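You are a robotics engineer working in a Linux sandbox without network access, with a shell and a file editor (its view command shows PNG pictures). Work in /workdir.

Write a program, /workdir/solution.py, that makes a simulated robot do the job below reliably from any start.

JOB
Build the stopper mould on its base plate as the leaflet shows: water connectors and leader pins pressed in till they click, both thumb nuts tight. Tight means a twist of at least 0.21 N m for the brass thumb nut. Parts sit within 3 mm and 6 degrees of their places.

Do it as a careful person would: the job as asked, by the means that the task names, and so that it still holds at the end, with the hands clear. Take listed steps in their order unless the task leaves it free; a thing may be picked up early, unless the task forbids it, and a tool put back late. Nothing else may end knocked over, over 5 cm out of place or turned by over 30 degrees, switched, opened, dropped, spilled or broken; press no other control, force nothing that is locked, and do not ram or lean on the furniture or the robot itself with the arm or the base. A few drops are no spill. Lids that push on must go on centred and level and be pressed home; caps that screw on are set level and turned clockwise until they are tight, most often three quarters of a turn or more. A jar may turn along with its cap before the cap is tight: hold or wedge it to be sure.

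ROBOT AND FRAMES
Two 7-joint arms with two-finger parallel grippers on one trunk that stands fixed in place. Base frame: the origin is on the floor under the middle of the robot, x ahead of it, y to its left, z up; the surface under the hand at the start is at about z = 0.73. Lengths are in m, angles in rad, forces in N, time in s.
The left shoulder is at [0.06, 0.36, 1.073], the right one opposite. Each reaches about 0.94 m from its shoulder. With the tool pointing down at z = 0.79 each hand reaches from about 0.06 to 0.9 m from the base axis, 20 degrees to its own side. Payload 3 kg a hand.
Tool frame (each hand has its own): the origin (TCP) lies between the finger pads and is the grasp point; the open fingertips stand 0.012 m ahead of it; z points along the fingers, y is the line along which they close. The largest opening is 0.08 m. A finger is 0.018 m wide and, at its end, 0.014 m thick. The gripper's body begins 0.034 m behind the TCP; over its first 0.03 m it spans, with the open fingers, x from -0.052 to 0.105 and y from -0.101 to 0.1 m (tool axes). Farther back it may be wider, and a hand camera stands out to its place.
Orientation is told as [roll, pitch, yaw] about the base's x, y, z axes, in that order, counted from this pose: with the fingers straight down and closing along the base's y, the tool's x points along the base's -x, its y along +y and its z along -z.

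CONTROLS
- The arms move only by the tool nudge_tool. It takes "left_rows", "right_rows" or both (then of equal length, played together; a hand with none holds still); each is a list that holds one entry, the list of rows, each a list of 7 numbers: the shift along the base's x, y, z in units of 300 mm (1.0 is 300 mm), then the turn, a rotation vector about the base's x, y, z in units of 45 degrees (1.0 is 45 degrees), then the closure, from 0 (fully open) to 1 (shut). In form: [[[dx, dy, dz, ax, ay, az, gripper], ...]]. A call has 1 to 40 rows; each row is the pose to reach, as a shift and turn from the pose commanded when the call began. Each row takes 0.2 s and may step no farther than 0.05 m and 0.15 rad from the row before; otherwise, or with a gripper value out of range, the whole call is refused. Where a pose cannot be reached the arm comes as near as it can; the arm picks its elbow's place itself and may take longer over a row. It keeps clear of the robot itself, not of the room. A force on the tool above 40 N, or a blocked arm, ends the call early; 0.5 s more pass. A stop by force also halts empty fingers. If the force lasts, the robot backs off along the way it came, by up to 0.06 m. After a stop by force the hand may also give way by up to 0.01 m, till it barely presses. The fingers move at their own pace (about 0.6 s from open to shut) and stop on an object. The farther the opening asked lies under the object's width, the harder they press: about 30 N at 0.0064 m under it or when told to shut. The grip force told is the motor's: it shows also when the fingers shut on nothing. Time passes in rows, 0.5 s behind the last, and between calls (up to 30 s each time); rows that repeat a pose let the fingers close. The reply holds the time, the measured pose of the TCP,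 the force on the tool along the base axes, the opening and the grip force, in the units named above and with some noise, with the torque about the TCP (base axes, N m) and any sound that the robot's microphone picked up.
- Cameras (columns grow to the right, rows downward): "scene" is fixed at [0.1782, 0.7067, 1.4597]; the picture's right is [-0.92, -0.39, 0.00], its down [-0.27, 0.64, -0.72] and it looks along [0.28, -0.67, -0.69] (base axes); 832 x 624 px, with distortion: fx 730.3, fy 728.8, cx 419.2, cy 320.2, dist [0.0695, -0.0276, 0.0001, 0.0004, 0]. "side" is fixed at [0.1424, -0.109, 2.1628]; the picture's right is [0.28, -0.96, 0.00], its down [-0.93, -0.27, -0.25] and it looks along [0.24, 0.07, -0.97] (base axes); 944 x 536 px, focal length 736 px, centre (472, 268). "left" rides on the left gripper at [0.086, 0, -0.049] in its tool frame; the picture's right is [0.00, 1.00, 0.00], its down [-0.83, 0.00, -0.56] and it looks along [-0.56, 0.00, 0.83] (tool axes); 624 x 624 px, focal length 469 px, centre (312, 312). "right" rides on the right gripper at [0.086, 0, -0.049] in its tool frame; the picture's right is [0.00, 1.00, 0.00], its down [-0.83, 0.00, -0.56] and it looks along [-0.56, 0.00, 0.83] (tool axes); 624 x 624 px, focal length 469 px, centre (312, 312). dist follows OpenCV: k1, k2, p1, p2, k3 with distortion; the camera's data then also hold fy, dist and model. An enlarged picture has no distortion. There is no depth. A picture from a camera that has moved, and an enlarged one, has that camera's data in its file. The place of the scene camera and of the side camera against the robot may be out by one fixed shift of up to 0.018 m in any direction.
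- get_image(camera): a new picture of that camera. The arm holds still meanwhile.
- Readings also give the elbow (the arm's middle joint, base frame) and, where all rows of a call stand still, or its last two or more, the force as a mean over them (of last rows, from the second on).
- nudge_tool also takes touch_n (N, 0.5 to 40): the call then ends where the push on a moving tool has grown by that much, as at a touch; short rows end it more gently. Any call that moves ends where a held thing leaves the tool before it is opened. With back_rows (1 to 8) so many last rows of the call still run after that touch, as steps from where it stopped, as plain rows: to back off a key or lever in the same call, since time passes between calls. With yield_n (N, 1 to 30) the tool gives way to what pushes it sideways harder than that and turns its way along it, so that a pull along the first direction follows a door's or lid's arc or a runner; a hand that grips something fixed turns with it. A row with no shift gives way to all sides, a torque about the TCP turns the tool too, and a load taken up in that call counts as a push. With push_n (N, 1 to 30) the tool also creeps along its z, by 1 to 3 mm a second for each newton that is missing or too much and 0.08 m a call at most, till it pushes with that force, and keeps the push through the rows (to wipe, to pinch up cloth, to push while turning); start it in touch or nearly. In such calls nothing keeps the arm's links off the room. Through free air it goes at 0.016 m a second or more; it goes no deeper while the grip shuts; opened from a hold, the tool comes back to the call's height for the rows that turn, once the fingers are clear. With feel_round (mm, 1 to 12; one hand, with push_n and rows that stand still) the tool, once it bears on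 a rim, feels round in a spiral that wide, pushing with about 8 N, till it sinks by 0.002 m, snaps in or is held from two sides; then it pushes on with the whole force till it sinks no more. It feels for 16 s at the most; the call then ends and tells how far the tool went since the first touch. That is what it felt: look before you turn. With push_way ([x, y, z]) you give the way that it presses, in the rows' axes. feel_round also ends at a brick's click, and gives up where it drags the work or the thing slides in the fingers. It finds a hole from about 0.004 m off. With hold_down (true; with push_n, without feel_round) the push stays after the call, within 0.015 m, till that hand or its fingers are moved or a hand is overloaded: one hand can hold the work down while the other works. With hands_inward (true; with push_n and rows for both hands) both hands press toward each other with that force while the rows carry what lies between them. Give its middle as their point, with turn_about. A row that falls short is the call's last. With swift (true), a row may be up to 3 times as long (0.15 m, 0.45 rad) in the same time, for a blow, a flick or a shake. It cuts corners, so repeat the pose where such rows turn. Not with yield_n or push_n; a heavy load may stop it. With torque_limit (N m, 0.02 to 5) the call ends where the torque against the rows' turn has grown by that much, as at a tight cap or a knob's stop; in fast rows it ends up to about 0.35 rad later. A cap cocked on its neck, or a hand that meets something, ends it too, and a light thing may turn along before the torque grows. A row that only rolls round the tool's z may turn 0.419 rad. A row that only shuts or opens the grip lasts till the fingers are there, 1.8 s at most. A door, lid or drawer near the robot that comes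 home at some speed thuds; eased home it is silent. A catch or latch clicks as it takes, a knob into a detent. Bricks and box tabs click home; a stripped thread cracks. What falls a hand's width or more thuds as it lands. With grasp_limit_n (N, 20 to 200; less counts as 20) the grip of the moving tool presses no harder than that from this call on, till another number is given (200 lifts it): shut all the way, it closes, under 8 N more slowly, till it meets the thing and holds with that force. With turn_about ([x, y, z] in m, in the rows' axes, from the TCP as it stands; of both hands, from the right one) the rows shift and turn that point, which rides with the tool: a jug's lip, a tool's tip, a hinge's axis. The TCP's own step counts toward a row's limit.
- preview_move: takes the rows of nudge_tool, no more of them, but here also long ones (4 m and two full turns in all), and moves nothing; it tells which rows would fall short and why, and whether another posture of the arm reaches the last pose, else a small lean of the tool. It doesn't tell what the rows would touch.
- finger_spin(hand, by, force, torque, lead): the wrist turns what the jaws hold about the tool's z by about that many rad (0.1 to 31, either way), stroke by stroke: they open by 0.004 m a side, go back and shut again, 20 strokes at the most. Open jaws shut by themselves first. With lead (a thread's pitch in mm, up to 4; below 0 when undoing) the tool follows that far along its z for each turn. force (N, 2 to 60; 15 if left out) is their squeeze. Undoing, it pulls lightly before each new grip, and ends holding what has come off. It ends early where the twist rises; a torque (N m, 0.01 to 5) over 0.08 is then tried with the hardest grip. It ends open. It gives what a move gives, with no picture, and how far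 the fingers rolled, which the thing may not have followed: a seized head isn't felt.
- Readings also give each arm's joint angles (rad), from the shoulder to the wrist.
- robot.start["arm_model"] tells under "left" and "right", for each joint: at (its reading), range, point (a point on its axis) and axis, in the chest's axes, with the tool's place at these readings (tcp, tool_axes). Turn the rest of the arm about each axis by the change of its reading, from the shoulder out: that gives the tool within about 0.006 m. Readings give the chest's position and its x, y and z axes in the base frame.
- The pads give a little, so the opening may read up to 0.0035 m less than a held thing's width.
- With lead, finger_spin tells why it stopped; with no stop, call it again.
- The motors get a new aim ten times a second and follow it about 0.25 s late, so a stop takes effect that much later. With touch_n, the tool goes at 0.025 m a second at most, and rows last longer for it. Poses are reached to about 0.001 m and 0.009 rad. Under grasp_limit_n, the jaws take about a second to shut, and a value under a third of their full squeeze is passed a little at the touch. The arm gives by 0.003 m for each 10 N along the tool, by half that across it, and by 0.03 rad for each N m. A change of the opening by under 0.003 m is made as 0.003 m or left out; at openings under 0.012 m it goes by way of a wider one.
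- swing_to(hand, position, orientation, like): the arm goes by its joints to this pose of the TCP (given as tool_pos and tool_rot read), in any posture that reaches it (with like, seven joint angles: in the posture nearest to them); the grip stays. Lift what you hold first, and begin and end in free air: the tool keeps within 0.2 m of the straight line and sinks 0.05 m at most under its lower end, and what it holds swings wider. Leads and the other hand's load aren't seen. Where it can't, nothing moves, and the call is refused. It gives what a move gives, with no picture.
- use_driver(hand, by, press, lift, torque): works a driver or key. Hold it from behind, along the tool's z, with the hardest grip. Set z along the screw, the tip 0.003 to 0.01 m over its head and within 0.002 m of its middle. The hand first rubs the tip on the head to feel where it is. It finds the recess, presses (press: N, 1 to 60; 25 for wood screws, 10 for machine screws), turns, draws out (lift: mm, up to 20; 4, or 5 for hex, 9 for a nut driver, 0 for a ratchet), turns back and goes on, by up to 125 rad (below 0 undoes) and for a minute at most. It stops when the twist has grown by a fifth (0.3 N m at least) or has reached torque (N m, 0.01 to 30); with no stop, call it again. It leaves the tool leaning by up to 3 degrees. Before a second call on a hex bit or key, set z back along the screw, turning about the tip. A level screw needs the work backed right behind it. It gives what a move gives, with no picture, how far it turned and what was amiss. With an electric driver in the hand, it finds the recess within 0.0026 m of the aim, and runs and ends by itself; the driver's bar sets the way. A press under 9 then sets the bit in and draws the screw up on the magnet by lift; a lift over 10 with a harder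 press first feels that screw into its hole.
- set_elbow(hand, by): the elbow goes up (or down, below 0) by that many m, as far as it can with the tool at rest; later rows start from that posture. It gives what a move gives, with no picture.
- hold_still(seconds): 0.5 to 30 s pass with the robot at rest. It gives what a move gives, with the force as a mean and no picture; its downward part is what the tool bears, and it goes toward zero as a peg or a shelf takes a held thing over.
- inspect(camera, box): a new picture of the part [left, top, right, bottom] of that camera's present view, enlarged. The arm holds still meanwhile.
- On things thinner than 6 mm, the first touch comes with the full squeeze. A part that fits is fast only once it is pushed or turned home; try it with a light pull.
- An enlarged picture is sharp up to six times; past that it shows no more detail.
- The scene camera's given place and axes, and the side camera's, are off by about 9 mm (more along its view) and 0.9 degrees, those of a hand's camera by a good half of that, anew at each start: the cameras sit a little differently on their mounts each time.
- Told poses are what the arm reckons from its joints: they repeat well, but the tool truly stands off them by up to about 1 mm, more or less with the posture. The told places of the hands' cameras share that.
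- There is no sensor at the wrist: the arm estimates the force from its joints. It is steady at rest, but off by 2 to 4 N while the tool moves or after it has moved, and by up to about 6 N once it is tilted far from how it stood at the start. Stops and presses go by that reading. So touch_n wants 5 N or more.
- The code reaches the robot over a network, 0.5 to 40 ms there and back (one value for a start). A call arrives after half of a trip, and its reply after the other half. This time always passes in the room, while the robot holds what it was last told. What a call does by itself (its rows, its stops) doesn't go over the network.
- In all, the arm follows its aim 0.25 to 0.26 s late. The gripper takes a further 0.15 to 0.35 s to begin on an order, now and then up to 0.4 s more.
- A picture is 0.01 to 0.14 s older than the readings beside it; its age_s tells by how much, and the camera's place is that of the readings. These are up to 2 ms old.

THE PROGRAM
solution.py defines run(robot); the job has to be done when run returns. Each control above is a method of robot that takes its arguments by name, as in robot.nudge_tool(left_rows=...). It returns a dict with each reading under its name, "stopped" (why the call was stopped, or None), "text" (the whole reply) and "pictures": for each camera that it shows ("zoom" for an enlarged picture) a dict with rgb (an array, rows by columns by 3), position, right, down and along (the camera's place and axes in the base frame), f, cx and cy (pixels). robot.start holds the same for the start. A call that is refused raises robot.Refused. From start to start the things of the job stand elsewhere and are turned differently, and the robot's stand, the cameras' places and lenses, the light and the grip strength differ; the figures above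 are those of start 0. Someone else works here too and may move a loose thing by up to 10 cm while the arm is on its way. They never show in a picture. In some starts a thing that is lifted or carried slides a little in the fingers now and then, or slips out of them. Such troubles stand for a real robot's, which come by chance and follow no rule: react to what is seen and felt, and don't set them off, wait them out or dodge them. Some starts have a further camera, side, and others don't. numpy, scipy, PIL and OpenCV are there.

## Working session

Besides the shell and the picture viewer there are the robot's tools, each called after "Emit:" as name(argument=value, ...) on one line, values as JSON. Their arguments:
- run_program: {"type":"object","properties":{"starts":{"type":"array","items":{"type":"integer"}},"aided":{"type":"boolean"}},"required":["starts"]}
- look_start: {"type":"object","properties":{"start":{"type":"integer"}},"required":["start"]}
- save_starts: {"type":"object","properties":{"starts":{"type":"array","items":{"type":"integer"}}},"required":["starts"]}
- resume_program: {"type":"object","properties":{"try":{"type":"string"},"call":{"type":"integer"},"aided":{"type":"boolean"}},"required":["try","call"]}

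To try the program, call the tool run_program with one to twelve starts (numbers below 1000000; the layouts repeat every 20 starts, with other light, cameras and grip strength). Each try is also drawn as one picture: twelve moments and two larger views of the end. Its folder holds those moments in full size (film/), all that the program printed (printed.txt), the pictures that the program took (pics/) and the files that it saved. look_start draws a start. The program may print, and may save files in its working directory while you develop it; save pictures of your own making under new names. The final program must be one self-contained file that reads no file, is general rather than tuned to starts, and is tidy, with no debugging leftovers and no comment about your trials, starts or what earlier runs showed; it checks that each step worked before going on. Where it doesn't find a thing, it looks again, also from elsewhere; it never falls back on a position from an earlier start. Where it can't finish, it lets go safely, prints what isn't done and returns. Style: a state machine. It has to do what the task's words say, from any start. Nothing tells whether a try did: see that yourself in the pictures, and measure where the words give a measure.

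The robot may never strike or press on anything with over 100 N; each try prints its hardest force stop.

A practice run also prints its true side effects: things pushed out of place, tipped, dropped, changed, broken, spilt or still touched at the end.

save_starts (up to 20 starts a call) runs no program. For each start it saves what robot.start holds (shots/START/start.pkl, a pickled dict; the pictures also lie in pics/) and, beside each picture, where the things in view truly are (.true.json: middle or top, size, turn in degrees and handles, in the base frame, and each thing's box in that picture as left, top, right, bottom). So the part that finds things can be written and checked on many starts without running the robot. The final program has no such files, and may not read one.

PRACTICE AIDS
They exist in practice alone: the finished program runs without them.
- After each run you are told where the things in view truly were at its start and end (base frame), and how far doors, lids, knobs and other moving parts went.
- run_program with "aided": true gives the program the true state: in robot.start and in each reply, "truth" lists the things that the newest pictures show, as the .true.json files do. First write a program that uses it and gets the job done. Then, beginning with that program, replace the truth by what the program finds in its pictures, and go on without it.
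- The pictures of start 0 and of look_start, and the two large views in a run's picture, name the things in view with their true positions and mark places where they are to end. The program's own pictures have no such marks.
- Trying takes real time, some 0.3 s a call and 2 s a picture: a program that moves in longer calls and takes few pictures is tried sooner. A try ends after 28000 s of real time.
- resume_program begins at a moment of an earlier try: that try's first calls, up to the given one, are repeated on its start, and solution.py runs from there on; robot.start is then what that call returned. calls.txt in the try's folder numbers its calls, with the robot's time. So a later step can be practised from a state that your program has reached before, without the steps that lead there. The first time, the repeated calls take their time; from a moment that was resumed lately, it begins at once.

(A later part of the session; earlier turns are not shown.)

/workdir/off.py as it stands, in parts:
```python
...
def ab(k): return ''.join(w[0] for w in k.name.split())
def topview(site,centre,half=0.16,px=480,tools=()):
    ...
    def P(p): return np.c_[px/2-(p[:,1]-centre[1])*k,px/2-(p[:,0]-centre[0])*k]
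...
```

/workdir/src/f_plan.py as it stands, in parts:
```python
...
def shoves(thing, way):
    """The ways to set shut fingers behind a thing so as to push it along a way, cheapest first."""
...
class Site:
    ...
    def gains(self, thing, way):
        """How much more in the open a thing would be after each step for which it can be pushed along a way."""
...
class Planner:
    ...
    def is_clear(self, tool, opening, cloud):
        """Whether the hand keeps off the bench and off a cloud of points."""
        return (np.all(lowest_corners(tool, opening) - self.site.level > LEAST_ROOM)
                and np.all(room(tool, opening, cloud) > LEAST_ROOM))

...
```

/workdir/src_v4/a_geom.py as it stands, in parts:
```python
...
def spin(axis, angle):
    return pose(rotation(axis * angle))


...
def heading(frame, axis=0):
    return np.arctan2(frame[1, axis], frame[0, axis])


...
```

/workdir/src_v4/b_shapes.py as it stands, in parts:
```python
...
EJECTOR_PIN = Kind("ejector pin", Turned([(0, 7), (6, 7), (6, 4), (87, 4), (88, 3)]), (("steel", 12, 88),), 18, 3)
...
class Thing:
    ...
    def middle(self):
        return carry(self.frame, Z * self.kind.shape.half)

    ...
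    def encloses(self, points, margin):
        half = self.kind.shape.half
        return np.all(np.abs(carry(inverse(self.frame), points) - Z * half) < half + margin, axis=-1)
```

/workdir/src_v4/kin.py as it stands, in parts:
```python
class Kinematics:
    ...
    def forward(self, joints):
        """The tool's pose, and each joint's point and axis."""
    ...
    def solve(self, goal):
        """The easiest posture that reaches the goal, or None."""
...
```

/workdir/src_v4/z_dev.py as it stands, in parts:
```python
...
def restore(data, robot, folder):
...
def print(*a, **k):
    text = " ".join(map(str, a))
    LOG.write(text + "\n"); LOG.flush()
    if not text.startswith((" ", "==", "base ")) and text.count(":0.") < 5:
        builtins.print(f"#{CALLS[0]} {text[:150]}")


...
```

```bash
cd /workdir && cat src/e_hand.py src/kin.py
```

```text
# ---------------------------------------------------------------- hands

CAMERA = pose(rotation(Y * -34.26 * DEG) @ rotation(Z * 90 * DEG), (0.0859, 0, -0.0485))
WIDEST = 0.08
FINGERTIP = 12 * MM
FINGER = Block((23, 27, 47))
BODY_BOXES = np.array([[(-21, -102, -50), (21, 102, -34)], [(-32, -103, -115), (32, 103, -44)],
                       [(-53, -18, -115), (-27, 18, -47)], [(75, -14, -90), (114, 14, -49)],
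                       [(32, -14, -115), (85, 14, -72)], [(-60, -60, -300), (60, 60, -108)]]) * MM
FINGER_BOXES = np.array([[(-9, 0, 5), (9, 15, 12)], [(-9.5, 0, -5), (9.5, 18, 5)],
                         [(-10, 0, -18), (10, 22, -5)], [(-11, 0, -34), (11, 27, -18)]]) * MM


class Trouble(Exception):
    """A step did not go as it should."""


def hand_boxes(opening):
    """The hand as boxes in the tool's frame, each given by two opposite corners."""
    finger = FINGER_BOXES + Y * opening / 2
    return np.vstack([BODY_BOXES, finger, finger * [1, -1, 1]])


def lowest_corners(tool, opening):
    """The heights of the lowest corner of the hand's body, and of its fingers."""
    heights = tool[2, 3] + (hand_boxes(opening) * tool[2, :3]).min(axis=1).sum(axis=1)
    return np.array([heights[:len(BODY_BOXES)].min(), heights[len(BODY_BOXES):].min()])


def raised(frame, height):
    return shift(z=max(height - frame[2, 3], 0)) @ frame


def camera_at(place, yaw, lean):
    """The tool's pose that brings its camera to a place."""
    tool = tool_down((0, 0, 0), yaw, lean)
    return shift(*place - (tool @ CAMERA)[:3, 3]) @ tool


def looking_at(target, distance, yaw, lean):
    """The tool's pose whose camera faces a target from a distance."""
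    return camera_at(target - distance * (tool_down((0, 0, 0), yaw, lean) @ CAMERA)[:3, 2], yaw, lean)


class Hand:
    """One arm with its gripper and camera. 'aim' is the pose last commanded, 'tool' the measured one."""

    def __init__(self, robot, side):
        self.robot, self.side = robot, side
        self.sign = 1 if side == "left" else -1
        self.arm = Kinematics(robot.start["arm_model"][side], np.array(robot.start["chest position"]))
        self.home = tool_down((0.40, 0.62 * self.sign, 1.1))
        self.mount, self.white = pose(), None
        self.note(robot.start)
        self.aim, self.opening = self.tool, WIDEST

    def note(self, reply):
        def reading(name):
            return np.array(reply[f"{self.side}_{name}"])

        self.reply = reply
        self.tool = pose(Rotation.from_euler("xyz", reading("tool_rot")).as_matrix(), reading("tool_pos")) @ DOWNWARD
        self.joints, self.force, self.width = reading("joint angles"), reading("force"), float(reading("grip_width"))

    def heard(self, *sounds):
        return any(sound in str(self.reply.get("heard")) for sound in sounds)

    def arrive(self, reply, goal):
        """Takes in the reply to a move and tells whether it got there."""
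        self.note(reply)
        distance, angle = gap(self.tool, goal)
        self.aim = self.tool if reply["stopped"] else goal
        return not reply["stopped"] and distance < 4 * MM and angle < 0.06

    def glide(self, goal, stride=0.04, pause=0, **options):
        """Moves straight to a pose, by rows of a given length."""
        distance, angle = gap(goal, self.aim)
        count = int(min(np.ceil(max(distance / stride, angle / 0.12, 1)), 40 - pause))
        move = np.r_[(goal[:3, 3] - self.aim[:3, 3]) / 0.3,
                     rotation_vector(goal[:3, :3] @ self.aim[:3, :3].T) / (np.pi / 4)]
        rows = [[*(move * min(row / count, 1)).tolist(), float(1 - self.opening / WIDEST)]
                for row in range(1, count + pause + 1)]
        return self.arrive(self.robot.nudge_tool(**{f"{self.side}_rows": [rows]}, **options), goal)

    def move(self, goal, **options):
        """Moves through free air, where the tool stands just as it is commanded."""
        for _ in range(2):
            if self.glide(goal, **options):
                return
            self.aim = self.tool
            if self.reply["stopped"]:
                break
        raise Trouble(f"the {self.side} hand was held up ({self.reply['stopped'] or 'out of reach'})")

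    def ease(self):
        """Takes the load off the tool by commanding it to where it is."""
        if gap(self.aim, self.tool)[0] > MM:
            self.glide(self.tool, stride=5 * MM)

    def back_off(self, way):
        """Draws away from a contact."""
        self.ease()
        self.glide(shift(*way) @ self.aim, stride=0.01)
        self.aim = self.tool

    def grip(self, opening):
        self.opening = min(opening, WIDEST)
        self.glide(self.aim, pause=1)

    def withdraw(self):
        """Eases the fingers off whatever they touch and draws them back."""
        if gap(self.aim, self.home)[0] > 0.01:
            self.grip(max(self.opening, self.width + 0.008))
            self.back_off(-0.07 * self.tool[:3, 2])

    def twirl(self, angle, force, torque, pitch):
        """Screws on what lies between the fingers, and returns how far they rolled."""
        self.note(self.robot.finger_spin(hand=self.side, by=float(angle), force=force, torque=torque, lead=pitch / MM))
        self.aim, self.opening = self.tool, self.width
        return self.reply["fingers rolled"]

    def swing(self, goal, posture=None, retry=True):
        """Goes to a pose by the joints, through free air; where that is refused, straight for half of the way."""
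        posture = self.arm.solve(goal) if posture is None else self.arm.follow(goal, posture)
        if posture is None:
            raise Trouble(f"the {self.side} arm has no posture for a pose")
        orientation = Rotation.from_matrix((goal @ DOWNWARD)[:3, :3]).as_euler("xyz")
        try:
            reply = self.robot.swing_to(hand=self.side, position=goal[:3, 3].tolist(),
                                        orientation=orientation.tolist(), like=posture.tolist())
        except self.robot.Refused as refusal:
            if not retry:
                raise Trouble(f"the {self.side} arm could not swing ({refusal})") from refusal
            halfway = self.arm.forward((self.joints + posture) / 2)[0]
            self.move(pose(halfway[:3, :3], (self.aim[:3, 3] + goal[:3, 3]) / 2))
            self.swing(goal, posture, retry=False)
            return
        if not self.arrive(reply, goal):
            self.aim = self.tool
            raise Trouble(f"the {self.side} arm's swing was cut short ({reply['stopped']})")

    def picture(self, target=None, radius=None):
        """A picture as it comes, enlarged around a target if one is given."""
        if target is None:
            return self.robot.get_image(camera=self.side)["pictures"][self.side]
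        local = carry(inverse(self.tool @ CAMERA @ self.mount), target)
        half = np.clip(469 * radius / local[2], 60, 311)
        middle = np.clip(312 + 469 * local[:2] / local[2], half, 624 - half)
        box = np.r_[middle - half, middle + half].astype(int).tolist()
        return self.robot.inspect(camera=self.side, box=box)["pictures"]["zoom"]

    def look(self, target=None, radius=None):
        picture = self.picture(target, radius)
        if self.white is None:
            pixels = picture["rgb"][:450].reshape(-1, 3) + 1.0
            self.white = np.median(pixels / pixels.mean(axis=1, keepdims=True), axis=0)
        fingers = [(FINGER, self.tool @ shift(0, side * (self.width / 2 + FINGER.half[1] + MM), -34 * MM))
                   for side in (1, -1)]
        return View(picture, self.mount, self.white, fingers)

class Kinematics:
    """One arm's joints, from the model that the robot tells."""

    EASY = np.array([0.3, 0.2, 0.0, 2.0, 0.0, 1.2, -0.8])
    STIFFNESS = np.array([0.25, 0.1, 1.0, 0.1, 0.3, 0.15, 0.05])
    MARGIN = 0.08

    def __init__(self, model, chest):
        self.zero = np.array(model["at"])
        self.low, self.high = np.array(model["range"]).T
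        self.points = np.array(model["point"]) + chest
        self.axes = unit(np.array(model["axis"]))
        turn = Rotation.from_matrix(np.array(model["tool_axes"]).T).as_matrix()
        self.tool = pose(turn, np.array(model["tcp"]) + chest)

    def forward(self, joints):
        """The tool's pose, and each joint's point and axis."""
        turn, place = np.eye(3), np.zeros(3)
        points, axes = np.zeros((7, 3)), np.zeros((7, 3))
        for i, angle in enumerate(joints - self.zero):
            points[i], axes[i] = turn @ self.points[i] + place, turn @ self.axes[i]
            turn = turn @ rotation(self.axes[i] * angle)
            place = points[i] - turn @ self.points[i]
        return pose(turn, place) @ self.tool, points, axes

    def follow(self, goal, joints, relax=0.0):
        """Joint angles near the given ones that reach the goal, or None."""
        low, high = self.low + self.MARGIN, self.high - self.MARGIN
        joints = np.clip(joints, low, high)
        for step in range(40):
            tool, points, axes = self.forward(joints)
            error = np.r_[goal[:3, 3] - tool[:3, 3],
                          0.3 * cv2.Rodrigues(goal[:3, :3] @ tool[:3, :3].T)[0][:, 0]]
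            pull = relax * self.STIFFNESS * (self.EASY - joints) * (step < 20)
            if np.linalg.norm(error) < 3e-4 and not pull.any():
                return joints
            jacobian = np.vstack([np.cross(axes, tool[:3, 3] - points).T, 0.3 * axes.T])
            free = np.ones(7)
            for _ in range(2):
                active = jacobian * free
                change = pull * free + active.T @ np.linalg.solve(
                    active @ active.T + 2e-4 * np.eye(6), error - active @ pull)
                free = free * ((joints + change > low) & (joints + change < high))
                if free.all():
                    break
            joints = np.clip(joints + change * min(1, 0.5 / (np.abs(change).max() + 1e-9)), low, high)
        return None

    def strain(self, joints):
        """How far a posture is from an easy one, and how near the joints' ends."""
        room = np.minimum(joints - self.low, self.high - joints)
        return (self.STIFFNESS @ (joints - self.EASY) ** 2
                + 8 * np.sum(np.maximum(0.4 - room, 0) ** 2) + 3 * max(0.9 - joints[3], 0))

    def room(self, joints, cloud):
        """How far the forearm and the wrist keep from a cloud of points."""
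        _, points, axes = self.forward(joints)
        forearm = points[4] + np.outer((0, 0.2, 0.4), points[3] - points[4])
        balls = (forearm[:, None] + np.outer((-0.07, 0, 0.07), axes[5])).reshape(-1, 3)
        cloud = cloud[cloud[:, 2] > balls[:, 2].min() - 0.08]
        return np.linalg.norm(cloud[:, None] - balls, axis=2).min(initial=1) - 0.06

    def solve(self, goal):
        """The easiest posture that reaches the goal, or None."""
        offset = goal[:2, 3] - self.points[0, :2]
        swing = np.arctan2(offset[1], offset[0]) * self.axes[0, 2]
        found = []
        for forearm in (0.0,) if goal[2, 2] < -0.9 else (0.0, 1.2, -1.2):
            seed = np.array([swing, 0.3, 0.0, 2.0, forearm, 1.2, -0.8])
            tool, _, axes = self.forward(seed)
            rest = tool[:3, :3].T @ align(goal[:3, 2], tool[:3, 2]) @ goal[:3, 0]
            seed[6] += np.arctan2(rest[1], rest[0]) * np.sign(axes[6] @ tool[:3, 2])
            for relax in (0.5, 0.0):
                joints = self.follow(goal, seed, relax)
                if joints is not None:
                    found.append(joints)
                    break
        return min(found, key=self.strain, default=None)
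```

```bash
cd /workdir && cat /tmp/t.py; echo ------; cat /tmp/t2.py; echo ------; cat off.py; echo -----; cat pstress.py; cat p.py; cat stress.py
```

```text
exec(open('/workdir/off.py').read())
for run,call,kind in (('032_start54',402,EJECTOR_PIN),):
    f=sorted(glob.glob(f'/workdir/runs/{run}/state_{call:04d}_choose.pkl'))[0]
    b=restore(open(f,'rb').read(),None,os.path.dirname(f)); t=[t for t in b.site.things if t.kind is kind][0]
    t0=time.time(); r=b.planner.shoving(t); print('shove',time.time()-t0)
    if r:
        s,way=r; print(s.hand.side,s.hold.cost,s.cost,way*1e3,'tool',(s.tool[:3,3]-t.middle)*1e3,s.tool[:3,2],'middle',t.middle*1e3,(lowest_corners(s.tool,0)-b.site.level)*1e3)
        cv2.imwrite(f'/workdir/v/ps_{call}.png',topview(b.site,t.middle,0.16,640,[(s.tool,0)]))
------
import sys; arg=sys.argv[1]; sys.argv=['x']; __name__='m'
exec(open('/workdir/pstress.py').read())
np.set_printoptions(precision=2,suppress=True,linewidth=170)
if arg=='54':
    f='/workdir/runs/032_start54/state_0402_choose.pkl'; b=restore(open(f,'rb').read(),None,os.path.dirname(f)); t=[t for t in b.site.things if t.kind is EJECTOR_PIN][0]
else: b,t,_=case(int(arg))
site=b.site; P=b.planner
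yaw=heading(t.frame,2)
for turn in range(16):
    way = spin(Z, yaw + turn * np.pi / 8)[:3, 0]; g=site.gains(t,way)
    cloud=site.cloud(t); cloud[np.flatnonzero(t.encloses(site.clutter,0.06))]-=way*0.012
    if g.max()>0.3:
        res=[(h.cost,np.array(room(T,0,cloud))*1e3,(lowest_corners(T,0)-site.level)*1e3,T[:3,2],T[:3,0],(T[:3,3]-t.middle)*1e3,T) for h in shoves(t,way) for T in [t.frame@h.tool]]
        res=[r for r in res if r[2][0]>3]
        print(turn,way,round(g.max(),2),g.argmax(),len(res),'body ok',sum(r[1][0]>3 for r in res),'fingers ok',sum(r[1][1]>.5 for r in res))
        for r in sorted(res,key=lambda r:-min(r[1][0]/3,r[1][1]/.5)-0.01*r[1][0])[:2]: print('    ',round(r[0],1),*r[1:6],[ (q is not None and (round(hd.arm.strain(q),1),round(hd.arm.room(q,cloud)*1e3))) for hd in b.hands for q in [hd.arm.solve(r[6])]])
------
import glob,pickle,time,sys,json,os
for f in ('a_geom','kin','b_shapes','c_vision','d_find','e_hand','f_plan','g_build','z_dev'):
    exec(compile(open(f'/workdir/src/{f}.py').read(),f,'exec'))
del print
dev_masks=lambda v:None
def state(run,call=None):
    fs=sorted(glob.glob(f'/workdir/runs/{run}/state_*.pkl'))
    f=fs[-1] if call is None else [f for f in fs if int(os.path.basename(f)[6:10])<=call][-1]
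    return restore(open(f,'rb').read(),None,os.path.dirname(f))
def getview(run,call,b,width=0.08,side=None):
    f=glob.glob(f'/workdir/runs/{run}/pics/{call:03d}_*.png')[0]; j=json.load(open(f[:-3]+'json')); j['rgb']=cv2.imread(f)[...,::-1]
    side=side or ('left' if 'left' in f else 'right'); h=[h for h in b.hands if h.side==side][0]
    v=View(j,h.mount,h.white); t=v.told@inverse(CAMERA); v.screens=[(FINGER,t@shift(0,s*(width/2+FINGER.half[1]+MM),-0.034)) for s in (1,-1)]; v.tool=t
    return v
def calls(run): return [int(os.path.basename(f).split('_')[0]) for f in sorted(glob.glob(f'/workdir/runs/{run}/pics/*.png'))]
def draw(v,items,scale=1,others=()):
    im=cv2.resize(np.clip(v.image[...,::-1],0,255).astype(np.uint8),None,fx=scale,fy=scale,interpolation=cv2.INTER_CUBIC)
    for shape,frame in items:
        for p in v.edges_of(shape,frame,others)[1]: cv2.circle(im,tuple(int(x*16) for x in (p+.5)*scale-.5),12,(255,0,255),-1,cv2.LINE_AA,4)
    return im
def picno(run,call):
    cs=[int(l.split()[0]) for l in open(f'/workdir/runs/{run}/calls.txt') if l.split()[-1] in('get_image','inspect')]
    ps=[p for p in sorted(set(calls(run))) if p>0]
    return dict(zip(cs[::-1],ps[::-1]))[call]
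def view_at(run,call,b,hand,width=0.08):
    return getview(run,picno(run,call),b,width,hand.side)
def ab(k): return ''.join(w[0] for w in k.name.split())
def topview(site,centre,half=0.16,px=480,tools=()):
    im=np.full((px,px,3),40,np.uint8); k=px/2/half
    def P(p): return np.c_[px/2-(p[:,1]-centre[1])*k,px/2-(p[:,0]-centre[0])*k]
    pts=site.cloud(); pts=pts[np.argsort(pts[:,2])]; cols=cv2.applyColorMap(np.uint8(np.clip((pts[:,2]-site.level)*1600,0,255))[:,None],cv2.COLORMAP_TURBO)[:,0]
    for p,c in zip(P(pts),cols): cv2.circle(im,tuple(int(v) for v in p),2,[int(x) for x in c],-1)
    for t in site.things: cv2.putText(im,ab(t.kind),tuple(int(v) for v in P(t.middle[None])[0]),0,0.45,(255,255,255),1)
    for tool,op in tools:
        for lo,hi in hand_boxes(op):
            c=np.array(list(itertools.product(*zip(lo,hi)))); cv2.polylines(im,[cv2.convexHull(P(carry(tool,c)).astype(np.int32))],True,(255,255,255),1)
    return im
-----
"""offline planner stress: pstress.py first last  (seeds)"""
import sys,os
os.environ['OMP_NUM_THREADS']='1'; os.environ['OPENBLAS_NUM_THREADS']='1'
exec(open('/workdir/off.py').read())
cv2.setNumThreads(1)
RUNS=['032_start51','032_start52','032_start53','032_start55','032_start57','032_start58','032_start62','029_start43','029_start44','029_start46','029_start47','029_start48','029_start49','029_start50']
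def heightmap(site):
    cell=0.002; lo=site.base[:2,3]-[0.4,0.7]; H=np.full((450,700),site.level,np.float32)
    for shape,frame in site.solids():
        p=carry(frame,shape.surface()); 
        if isinstance(shape,Block):
            m=np.zeros(H.shape,np.uint8); cv2.fillConvexPoly(m,cv2.convexHull(np.rint((p[:,:2]-lo)/cell).astype(np.int32)[:,::-1].copy()),1); H[m>0]=np.maximum(H[m>0],p[:,2].max())
        else:
            ij=np.rint((p[:,:2]-lo)/cell).astype(int); np.maximum.at(H,tuple(ij.T),p[:,2])
    p=site.clutter; ij=np.rint((p[:,:2]-lo)/cell).astype(int); ok=(ij>=0).all(1)&(ij<H.shape).all(1)
    C=np.full(H.shape,site.level,np.float32); np.maximum.at(C,tuple(ij[ok].T),p[ok,2]); C=cv2.dilate(C,np.ones((7,7)))
    H=np.maximum(H,C)
    def at(p):
        ij=np.clip(np.rint((p[...,:2]-lo)/cell).astype(int),0,np.array(H.shape)-1); return H[ij[...,0],ij[...,1]]
    return at
def case(seed):
    r=np.random.default_rng(seed); run=RUNS[r.integers(len(RUNS))]
    f=r.choice(sorted(glob.glob(f'/workdir/runs/{run}/state_*_take.pkl'))); b=restore(open(f,'rb').read(),None,os.path.dirname(f))
    site=b.site; old=b.thing; kind=old.kind; shape=kind.shape
    if kind is not b.step.kind: return None
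    site.things.remove(old); at=heightmap(site); S=shape.surface()
    for _ in range(300):
        att=shape.attitudes(); names=list(att); w=np.array([{'lying':5,'upright':2 if isinstance(shape,Block) else 0 if kind in (EJECTOR_PIN,BLUE_CONNECTOR,RED_CONNECTOR,LEADER_PIN) else 1}.get(n,0 if kind in (BLUE_CONNECTOR,RED_CONNECTOR,LEADER_PIN) else 1) for n in names],float)
        name=r.choice(names,p=w/w.sum()); s=r.choice([0,r.random(),1]); p=old.middle[:2]*(1-s)+site.base[:2,3]*s+r.normal(size=2)*0.05
        fr=shift(*p,site.level)@spin(Z,r.random()*2*np.pi)@att[name]; t=Thing(kind,fr,0.8)
        def need(t):
            P=carry(t.frame,S); return (at(P)-P[:,2]).max()
        how='free'
        if need(t)>1e-4:
            opts=[t.turned(rotation(X*a+Y*c)) for a in np.arange(-0.6,0.61,0.04) for c in np.arange(-0.6,0.61,0.04)]
            t=min(opts,key=need); z=need(t); t=Thing(kind,shift(z=z)@t.frame,0.8); tilt=gap(t.frame,fr)[1]
            if tilt>0.55 or t.middle[2]-site.level>0.05 or (isinstance(shape,Turned) and kind is not EJECTOR_PIN and (tilt>0.1 or abs(z-0.016)>0.004 and abs(z-0.010)>0.002)): continue
            how=f'lean{tilt/DEG:.0f}+{z*1e3:.0f}'
        if isinstance(shape,Turned) and name=='lying' and (how=='free' or kind is not EJECTOR_PIN) and r.random()<0.8:
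            d=np.cross(Z,unit(t.frame[:3,2]*[1,1,0]))*r.choice([-1,1]); hit=False
            for i in range(150):
                n=Thing(kind,shift(*d*0.001)@t.frame,0.8)
                if need(n)<1e-3:
                    P=carry(n.frame,S)
                    if np.min(at(n.middle)-P[:,2].min())<-0.004 and how!='free': break
                    t=n; continue
                hit=True
                alt=[Thing(kind,shift(*d*0.001)@t.turned(rotation(Z*a)).frame,0.8) for a in (0.03,-0.03,0.1,-0.1,0.2,-0.2)]
                alt=[a for a in alt if need(a)<1e-3]
                if not alt: break
                t=alt[0]; d=np.cross(Z,unit(t.frame[:3,2]*[1,1,0]))*np.sign(np.cross(Z,t.frame[:3,2])@d)
            how+='/hit' if hit else '/rolled'
        if t.middle[0]>site.base[0,3]-0.2: break
    site.things.append(t)
    return b,t,f"{seed} {run[4:]} step {len(site.built)} {ab(kind)} {name} {how} at {np.round((t.middle-site.base[:3,3])*1e3)[:2]}"
def verdict(b,t):
    P=b.planner
    if P.plan(t)[0]: return 'plan'
    if P.aside(t): return 'aside'
    if P.shoving(t): return 'shove'
    c=P.clearing([t])
    return 'NONE'+('(clear %s)'%ab(c[0].kind) if c else '')
if __name__=='__main__':
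    for seed in (range(int(sys.argv[1]),int(sys.argv[2])) if len(sys.argv)==3 else map(int,sys.argv[1].split(','))):
        c=case(seed)
        if c:
            t0=time.time(); v=verdict(*c[:2]); print(c[2],v,f'{time.time()-t0:.0f}s',flush=True)
            if v.startswith('NONE'): cv2.imwrite(f'/workdir/v/ps_{seed}.png',topview(c[0].site,c[1].middle,0.13,400))
import re
def sub(f,a,b,n=1):
    p=f'/workdir/src/{f}.py'; s=open(p).read(); assert s.count(a)==n,(f,a[:60],s.count(a)); open(p,'w').write(s.replace(a,b))


_take, _dropped = Builder.take, set()
def take(self):
    nxt = _take(self)
    key = len(self.site.built)
    rng = np.random.default_rng([key, int(abs(self.site.base[0, 3]) * 1e7) % 10007])
    if nxt != self.choose and key not in _dropped and rng.random() < DROP:
        _dropped.add(key)
        hand = self.carrier
        h = rng.choice([0.0, 0.05, 0.1, 0.15, 0.16])
        way = unit((self.site.base[:3, 3] - hand.aim[:3, 3]) * [1, 1, 0]) * rng.uniform(0, 0.06) * (h > 0.12)
        if h:
            hand.move(shift(z=h) @ hand.aim)
            hand.move(shift(*way) @ hand.aim)
        hand.grip(hand.width + 0.012)
        raise Trouble(f"DROP {self.thing.kind.name} from {h + 0.03:.2f} at {hand.tool[:2, 3] * 1e3}")
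    return nxt
Builder.take = take
DROP = 0.5
```

```bash
cd /workdir && cat > /tmp/t3.py <<'EOF'
import sys; sys.argv=['x']; __name__='m'
exec(open('/workdir/pstress.py').read())
np.set_printoptions(precision=1,suppress=True,linewidth=190)
f='/workdir/runs/032_start54/state_0402_choose.pkl'; b=restore(open(f,'rb').read(),None,os.path.dirname(f)); t=[t for t in b.site.things if t.kind is EJECTOR_PIN][0]
site=b.site; P=b.planner
print('base',site.base[:3,3]*1e3,'pin',t.middle*1e3,t.frame[:3,2],'built',len(site.built))
yaw=heading(t.frame,2)
for turn in range(16):
    way = spin(Z, yaw + turn * np.pi / 8)[:3, 0]; g=site.gains(t,way)
    cloud=site.cloud(t); cloud[np.flatnonzero(t.encloses(site.clutter,0.06))]-=way*0.012
    if g.max()>0.15:
        n=0
        for h in shoves(t,way):
            T=t.frame@h.tool
            if not P.is_clear(T,0,cloud): continue
            for hd in b.hands:
                q=hd.arm.solve(T)
                if q is None: continue
                _,points,axes=hd.arm.forward(q)
                forearm = points[4] + np.outer((0, 0.2, 0.4), points[3] - points[4])
                balls = (forearm[:, None] + np.outer((-0.07, 0, 0.07), axes[5])).reshape(-1, 3)
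                D=np.linalg.norm(cloud[:,None]-balls,axis=2); i,k=np.unravel_index(D.argmin(),D.shape)
                if n<6: print(turn,way,round(g.max(),2),hd.side,round(h.cost,1),'z',T[:3,2],'x',T[:3,0],'room',round((D.min()-0.06)*1e3),'pt',(cloud[i]-site.base[:3,3])*1e3,'ball',k,(balls[k]-site.base[:3,3])*1e3,'q',q)
                n+=1
        print(turn,'n',n)
cv2.imwrite('/workdir/v/ps_54.png',topview(site,t.middle-[0.08,0,0],0.25,700))
EOF
python3 /tmp/t3.py
```

```text
base [560.4  10.2 745.2] pin [765.9  82.5 734.8] [-0.1  1.  -0. ] built 5
1 [-0.4  0.9  0. ] 0.2 left 4.8 z [ 0.6  0.3 -0.7] x [0.6 0.3 0.7] room -36 pt [ 3. 26. 96.] ball 0 [  9.7  23.8 119.3] q [ 0.7  1.2 -0.2  1.2 -1.   0.6 -1.3]
1 [-0.4  0.9  0. ] 0.2 right 4.8 z [ 0.6  0.3 -0.7] x [0.6 0.3 0.7] room -36 pt [ -2.3 -53.9  50. ] ball 2 [ -2.4 -52.9  74.1] q [ 0.5  1.2 -0.1  1.4 -0.2 -0.2 -2.8]
1 [-0.4  0.9  0. ] 0.2 left 4.9 z [ 0.4 -0.  -0.9] x [-0.9  0.1 -0.4] room 3 pt [ 2.6  1.5 96. ] ball 0 [ 32.    9.4 151.3] q [ 0.5  1.1 -0.1  1.3 -0.2  0.4  0.6]
1 [-0.4  0.9  0. ] 0.2 right 4.9 z [ 0.4 -0.  -0.9] x [-0.9  0.1 -0.4] room 3 pt [ 3. -0. 96.] ball 2 [ 32.2   4.  151.4] q [ 0.6  1.2 -0.1  1.1 -0.2  0.5  0.8]
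1 [-0.4  0.9  0. ] 0.2 left 5.2 z [ 0.5 -0.  -0.9] x [-0.9  0.1 -0.5] room -29 pt [ 3. 26. 96.] ball 0 [ 13.6  25.  124.9] q [ 0.6  1.1 -0.2  1.4 -0.2  0.2  0.7]
1 [-0.4  0.9  0. ] 0.2 right 5.2 z [ 0.5 -0.  -0.9] x [-0.9  0.1 -0.5] room -24 pt [ 2.6 -1.5 96. ] ball 2 [ 15.7 -14.5 127.4] q [ 0.6  1.2 -0.2  1.2 -0.4  0.3  1. ]
1 n 24
2 [-0.8  0.7  0. ] 0.33 left 3.3 z [ 0.7 -0.1 -0.7] x [ 0.7 -0.1  0.7] room -50 pt [-4.3 83.5 74.5] ball 0 [-10.9  76.2  74.9] q [ 0.7  1.1 -0.3  1.6  0.  -0.3 -2.8]
2 [-0.8  0.7  0. ] 0.33 right 3.3 z [ 0.7 -0.1 -0.7] x [ 0.7 -0.1  0.7] room -46 pt [ 2.   3.5 95. ] ball 2 [  6.8  12.7 104.3] q [ 0.7  1.3 -0.2  1.  -0.9  0.5 -1.5]
2 [-0.8  0.7  0. ] 0.33 left 5.8 z [ 0.7 -0.1 -0.7] x [ 0.7 -0.1  0.7] room -41 pt [-4.5 50.  50. ] ball 0 [-4.3 49.5 68.7] q [ 0.8  1.2 -0.4  1.5 -0.  -0.2 -2.5]
2 [-0.8  0.7  0. ] 0.33 right 5.8 z [ 0.7 -0.1 -0.7] x [ 0.7 -0.1  0.7] room -20 pt [  2.4 -81.7 101. ] ball 2 [ 17.2 -44.5 107.6] q [ 0.7  1.2 -0.2  1.2 -1.   0.4 -1.4]
2 [-0.8  0.7  0. ] 0.33 left 6.2 z [ 0.5 -0.1 -0.9] x [-0.9  0.2 -0.5] room -21 pt [ 2.6 27.5 96. ] ball 0 [ 15.9  30.4 132.3] q [ 0.6  1.1 -0.2  1.4 -0.1  0.1  0.4]
2 [-0.8  0.7  0. ] 0.33 right 6.2 z [ 0.5 -0.1 -0.9] x [-0.9  0.2 -0.5] room -16 pt [ 3. -0. 96.] ball 2 [ 19.2   3.1 137.1] q [ 0.6  1.2 -0.2  1.1 -0.4  0.5  1.1]
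2 n 10
3 [-0.9  0.3  0. ] 0.49 left 2.2 z [ 0.5  0.1 -0.9] x [-0.8 -0.2 -0.5] room -27 pt [  3.5  84.  102. ] ball 0 [ 17.3  71.3 128.9] q [ 0.6  1.1 -0.3  1.5 -0.4  0.2  1.1]
3 [-0.9  0.3  0. ] 0.49 right 2.2 z [ 0.5  0.1 -0.9] x [-0.8 -0.2 -0.5] room -27 pt [ 2.6 27.5 96. ] ball 2 [ 17.8  33.7 124.8] q [ 0.6  1.3 -0.1  1.  -0.2  0.4  0.6]
3 [-0.9  0.3  0. ] 0.49 left 2.7 z [ 0.5  0.1 -0.9] x [-0.8 -0.2 -0.5] room -26 pt [  3.5  84.  102. ] ball 0 [ 15.4  72.2 132. ] q [ 0.6  1.  -0.3  1.5 -0.4  0.2  1.1]
3 [-0.9  0.3  0. ] 0.49 right 2.7 z [ 0.5  0.1 -0.9] x [-0.8 -0.2 -0.5] room -25 pt [ 2.6 27.5 96. ] ball 2 [ 16.   33.9 127.8] q [ 0.6  1.3 -0.1  1.  -0.2  0.4  0.6]
3 [-0.9  0.3  0. ] 0.49 left 2.8 z [ 0.7  0.1 -0.7] x [0.7 0.1 0.7] room 4 pt [  2.6  90.3 101. ] ball 0 [ 29.4 142.5 127.7] q [ 0.6  1.1 -0.3  1.4 -1.4  0.3 -1.2]
3 [-0.9  0.3  0. ] 0.49 right 2.8 z [ 0.7  0.1 -0.7] x [0.7 0.1 0.7] room -21 pt [  3.9 -47.8  50. ] ball 2 [ 21.4 -37.7  83.6] q [ 0.7  1.3 -0.3  1.1 -0.8  0.1 -1.8]
3 n 30
4 [-1.  -0.1  0. ] 0.71 left 2.7 z [ 0.5  0.  -0.9] x [-0.9 -0.1 -0.5] room -21 pt [  2.6  81.7 101. ] ball 0 [ 19.9  57.6 125.8] q [ 0.6  1.1 -0.3  1.4 -0.3  0.2  0.9]
4 [-1.  -0.1  0. ] 0.71 right 2.7 z [ 0.5  0.  -0.9] x [-0.9 -0.1 -0.5] room -25 pt [ 3. 26. 96.] ball 2 [ 21.6  22.1 125.3] q [ 0.6  1.3 -0.2  1.  -0.3  0.4  0.8]
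4 [-1.  -0.1  0. ] 0.71 left 3.2 z [ 0.5  0.  -0.9] x [-0.9 -0.1 -0.5] room -20 pt [  2.6  81.7 101. ] ball 0 [ 17.5  57.8 128.8] q [ 0.6  1.1 -0.3  1.5 -0.3  0.2  0.9]
4 [-1.  -0.1  0. ] 0.71 right 3.2 z [ 0.5  0.  -0.9] x [-0.9 -0.1 -0.5] room -24 pt [ 3. 26. 96.] ball 2 [ 19.3  21.3 128.3] q [ 0.6  1.2 -0.2  1.1 -0.3  0.4  0.8]
4 [-1.  -0.1  0. ] 0.71 left 3.3 z [ 0.7  0.1 -0.7] x [0.7 0.1 0.7] room 11 pt [  2.6  90.3 101. ] ball 0 [ 41.5 145.7 123.2] q [ 0.6  1.1 -0.3  1.3 -1.4  0.2 -1.2]
4 [-1.  -0.1  0. ] 0.71 right 3.3 z [ 0.7  0.1 -0.7] x [0.7 0.1 0.7] room -16 pt [  2.4 -81.7  94.2] ball 2 [ 24.  -43.3  92.3] q [ 0.7  1.3 -0.3  1.1 -0.9  0.2 -1.7]
4 n 20
5 [-0.9 -0.4  0. ] 0.75 left 2.2 z [ 0.5 -0.  -0.9] x [-0.9  0.1 -0.5] room -32 pt [  3.5  84.  102. ] ball 0 [ 14.9  73.6 125.4] q [ 0.6  1.  -0.2  1.5 -0.1  0.1  0.5]
5 [-0.9 -0.4  0. ] 0.75 right 2.2 z [ 0.5 -0.  -0.9] x [-0.9  0.1 -0.5] room -18 pt [  2.6  81.7 101. ] ball 2 [ 17.6  53.5 127.6] q [ 0.7  1.3 -0.2  0.9 -0.4  0.6  1. ]
5 [-0.9 -0.4  0. ] 0.75 left 2.7 z [ 0.5 -0.  -0.9] x [-0.9  0.1 -0.5] room -30 pt [  3.5  84.  102. ] ball 0 [ 13.1  73.1 128.3] q [ 0.6  1.  -0.2  1.6 -0.1  0.1  0.5]
5 [-0.9 -0.4  0. ] 0.75 right 2.7 z [ 0.5 -0.  -0.9] x [-0.9  0.1 -0.5] room -16 pt [ 1.5 28.6 96. ] ball 2 [ 16.1  51.4 130.8] q [ 0.7  1.3 -0.2  0.9 -0.4  0.5  1. ]
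5 [-0.9 -0.4  0. ] 0.75 left 3.7 z [ 0.5 -0.  -0.9] x [-0.9  0.1 -0.5] room -23 pt [  2.6  81.7 101. ] ball 0 [ 17.4  58.4 125. ] q [ 0.6  1.1 -0.2  1.5 -0.1  0.1  0.6]
5 [-0.9 -0.4  0. ] 0.75 right 3.7 z [ 0.5 -0.  -0.9] x [-0.9  0.1 -0.5] room -24 pt [ 3. 26. 96.] ball 2 [ 20.4  31.2 127.6] q [ 0.6  1.3 -0.2  1.  -0.4  0.5  1. ]
5 n 22
6 [-0.7 -0.8  0. ] 0.73 left 4.8 z [ 0.7  0.2 -0.7] x [0.7 0.2 0.7] room -28 pt [  3.5  88.  102. ] ball 0 [ 17.7 101.1 127.2] q [ 0.6  1.1 -0.2  1.4 -1.2  0.4 -1.2]
6 [-0.7 -0.8  0. ] 0.73 right 4.8 z [ 0.7  0.2 -0.7] x [0.7 0.2 0.7] room -42 pt [-0. -4. 73.] ball 2 [  1.1 -22.   71.4] q [ 0.7  1.3 -0.3  1.2 -0.3 -0.1 -2.4]
6 n 2
7 [-0.3 -0.9  0. ] 0.56 left 4.8 z [ 0.7  0.1 -0.7] x [0.7 0.1 0.7] room -4 pt [  2.6  90.3 101. ] ball 0 [ 26.4 132.  129.3] q [ 0.6  1.1 -0.3  1.4 -1.3  0.3 -1.2]
7 [-0.3 -0.9  0. ] 0.56 right 4.8 z [ 0.7  0.1 -0.7] x [0.7 0.1 0.7] room -23 pt [  2.4 -81.7  90.2] ball 2 [ 22.4 -50.7  88.7] q [ 0.7  1.3 -0.3  1.1 -0.9  0.1 -1.8]
7 [-0.3 -0.9  0. ] 0.56 left 5.3 z [ 0.7  0.1 -0.7] x [0.7 0.1 0.7] room -7 pt [  2.6  90.3 101. ] ball 0 [ 24.4 127.4 131.7] q [ 0.6  1.1 -0.2  1.4 -1.3  0.3 -1.2]
7 [-0.3 -0.9  0. ] 0.56 right 5.3 z [ 0.7  0.1 -0.7] x [0.7 0.1 0.7] room -28 pt [  2.4 -81.7  94.2] ball 2 [ 22.6 -56.9  92.9] q [ 0.7  1.2 -0.3  1.2 -0.9  0.1 -1.8]
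7 n 4
```

```bash
cd /workdir && cat slips.py; python3 slips.py 2>&1 | tail -60
```

```text
import glob,re
for d in sorted(glob.glob('runs/02[6789]_*')+glob.glob('runs/03[2-9]_*')):
    try: L=open(d+'/log.txt').read().splitlines()
    except: continue
    kind=state=None; tg=None; out=[]
    for l in L:
        m=re.match(r'== #(\d+) take \d+ (.*) (\w+>\w+) aside=(\w+)',l)
        if m: kind=m[2]+('*' if m[4]=='True' else ''); state='take'
        m=re.match(r'  - #\d+ (\w+)',l)
        if m: state=m[1]
        if l.startswith('    #') and 'held thing left' in l:
            out.append(f"{kind}/{state}/{(float(re.search(r' z=([0-9.]+)',l)[1])-0.73)*1e3:.0f}")
    if out: print(d[5:],'; '.join(out))
026_start30 leader pin*/set_aside/53
026_start34 copper core/carry_over/206
027_start21 return spring/carry_over/266; blue clamp plate/carry_over/234
027_start23 red retainer plate/take/43; thumb nut/take/57
027_start25 copper core/carry_over/188
027_start26 ejector pin/take/116
027_start28 blue connector/hand_over/199; black ejector plate/carry_over/231
027_start29 ejector pin/carry_over/254; red retainer plate/carry_over/217
027_start36 blue connector/insert/72; black ejector plate/carry_over/234; ejector pin/carry_over/130
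028_start20 red connector*/set_aside/195
028_start31 blue clamp plate/carry_over/152
028_start37 red retainer plate/carry_over/211; return spring/take/57; return spring/finish/244
029_start40 red connector*/set_aside/159; ejector pin/carry_over/280; red retainer plate/carry_over/144
029_start41 return spring/take/50
029_start42 blue connector/carry_over/133; leader pin/carry_over/262
029_start46 ejector pin/carry_over/263
029_start49 blue clamp plate/take/41
032_start51 black ejector plate/insert/51; return spring/take/99; leader pin/hand_over/223; copper core/carry_over/229
032_start54 blue connector/take/43; ejector pin/take/116; ejector pin/carry_over/280; ejector pin*/set_aside/161
032_start55 blue connector/take/81; thumb nut/take/99
032_start56 thumb nut/take/60
032_start58 blue connector/carry_over/225; ejector pin/carry_over/289
032_start59 blue connector*/set_aside/45; black ejector plate/insert/86
```

```bash
cd /workdir && cat > /tmp/t4.py <<'EOF'
exec(open('/workdir/off.py').read())
seen=set()
for run in sorted(glob.glob('/workdir/runs/02[789]_start*')+glob.glob('/workdir/runs/032_start*')):
    k=int(run.split('start')[1])%20
    if k in seen: continue
    seen.add(k)
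    f=sorted(glob.glob(run+'/state_*_choose.pkl'))[0]
    b=restore(open(f,'rb').read(),None,run); s=b.site
    e=s.base[0,3]-0.215
    print(k,'base',np.round(s.base[:2,3]*1e3),' '.join(f"{ab(t.kind)}:{(t.middle[0]-e)*1e3:.0f}/{(t.middle[1]-s.base[1,3])*1e3:.0f}" for t in sorted(s.things,key=lambda t:t.middle[0]) if isinstance(t.kind.shape,Turned) and t.middle[0]-e<0.12))
EOF
python3 /tmp/t4.py
```

```text
1 base [410.  60.] cc:36/-398 tn:57/-204 bc:73/-40 rc:77/-339 cc:108/-287
3 base [510.  60.] lp:67/-402 rs:84/-56 lp:88/-234 cc:107/-108 cc:117/-184
5 base [610.  60.] cc:40/-80 cc:60/22 rs:86/-165 cc:117/-234
6 base [561.  11.] rc:62/-263 cc:98/-66 rs:110/-356 tn:111/-167
8 base [459.  60.] cc:94/-118
9 base [560. 160.] rs:42/1 lp:77/-88 cc:93/-143
16 base [411.  60.] tn:25/-53 lp:43/-162 cc:100/-126 lp:113/-46
19 base [510.   9.] cc:93/2 cc:95/-304 lp:107/-147 tn:116/-86
0 base [560.  10.] rs:47/-180 rs:72/-407 bc:82/37
2 base [561.   9.] lp:66/-104 cc:78/-424 tn:118/-284
4 base [460. 110.] tn:40/-248 rs:40/-64 rs:45/-366 bc:65/-152 lp:116/-228
11 base [560.  60.] tn:38/-119 rs:43/-266 rs:59/-14 cc:71/-69
12 base [510.  10.] rc:69/-325 rs:71/-79 bc:104/-24 lp:119/-388
13 base [559.   9.] rc:35/-173 lp:72/-116 bc:73/-307 cc:120/-164
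15 base [410.  10.] rs:49/134 lp:50/-212 bc:82/-138 tn:101/-191
17 base [460. -40.] rs:28/-23 tn:59/-170 bc:69/-262 lp:78/-20 cc:81/-113
18 base [560. 160.] lp:37/-80 rs:79/-151 rc:89/-227 rs:114/-356
7 base [609.  10.] cc:59/-117 rs:66/-53 cc:83/-273
10 base [409.  10.] rs:42/15 cc:47/-149 rs:94/-50
14 base [560.  10.] rs:65/105 lp:81/-243 tn:93/6 lp:112/-425 cc:115/-289
```

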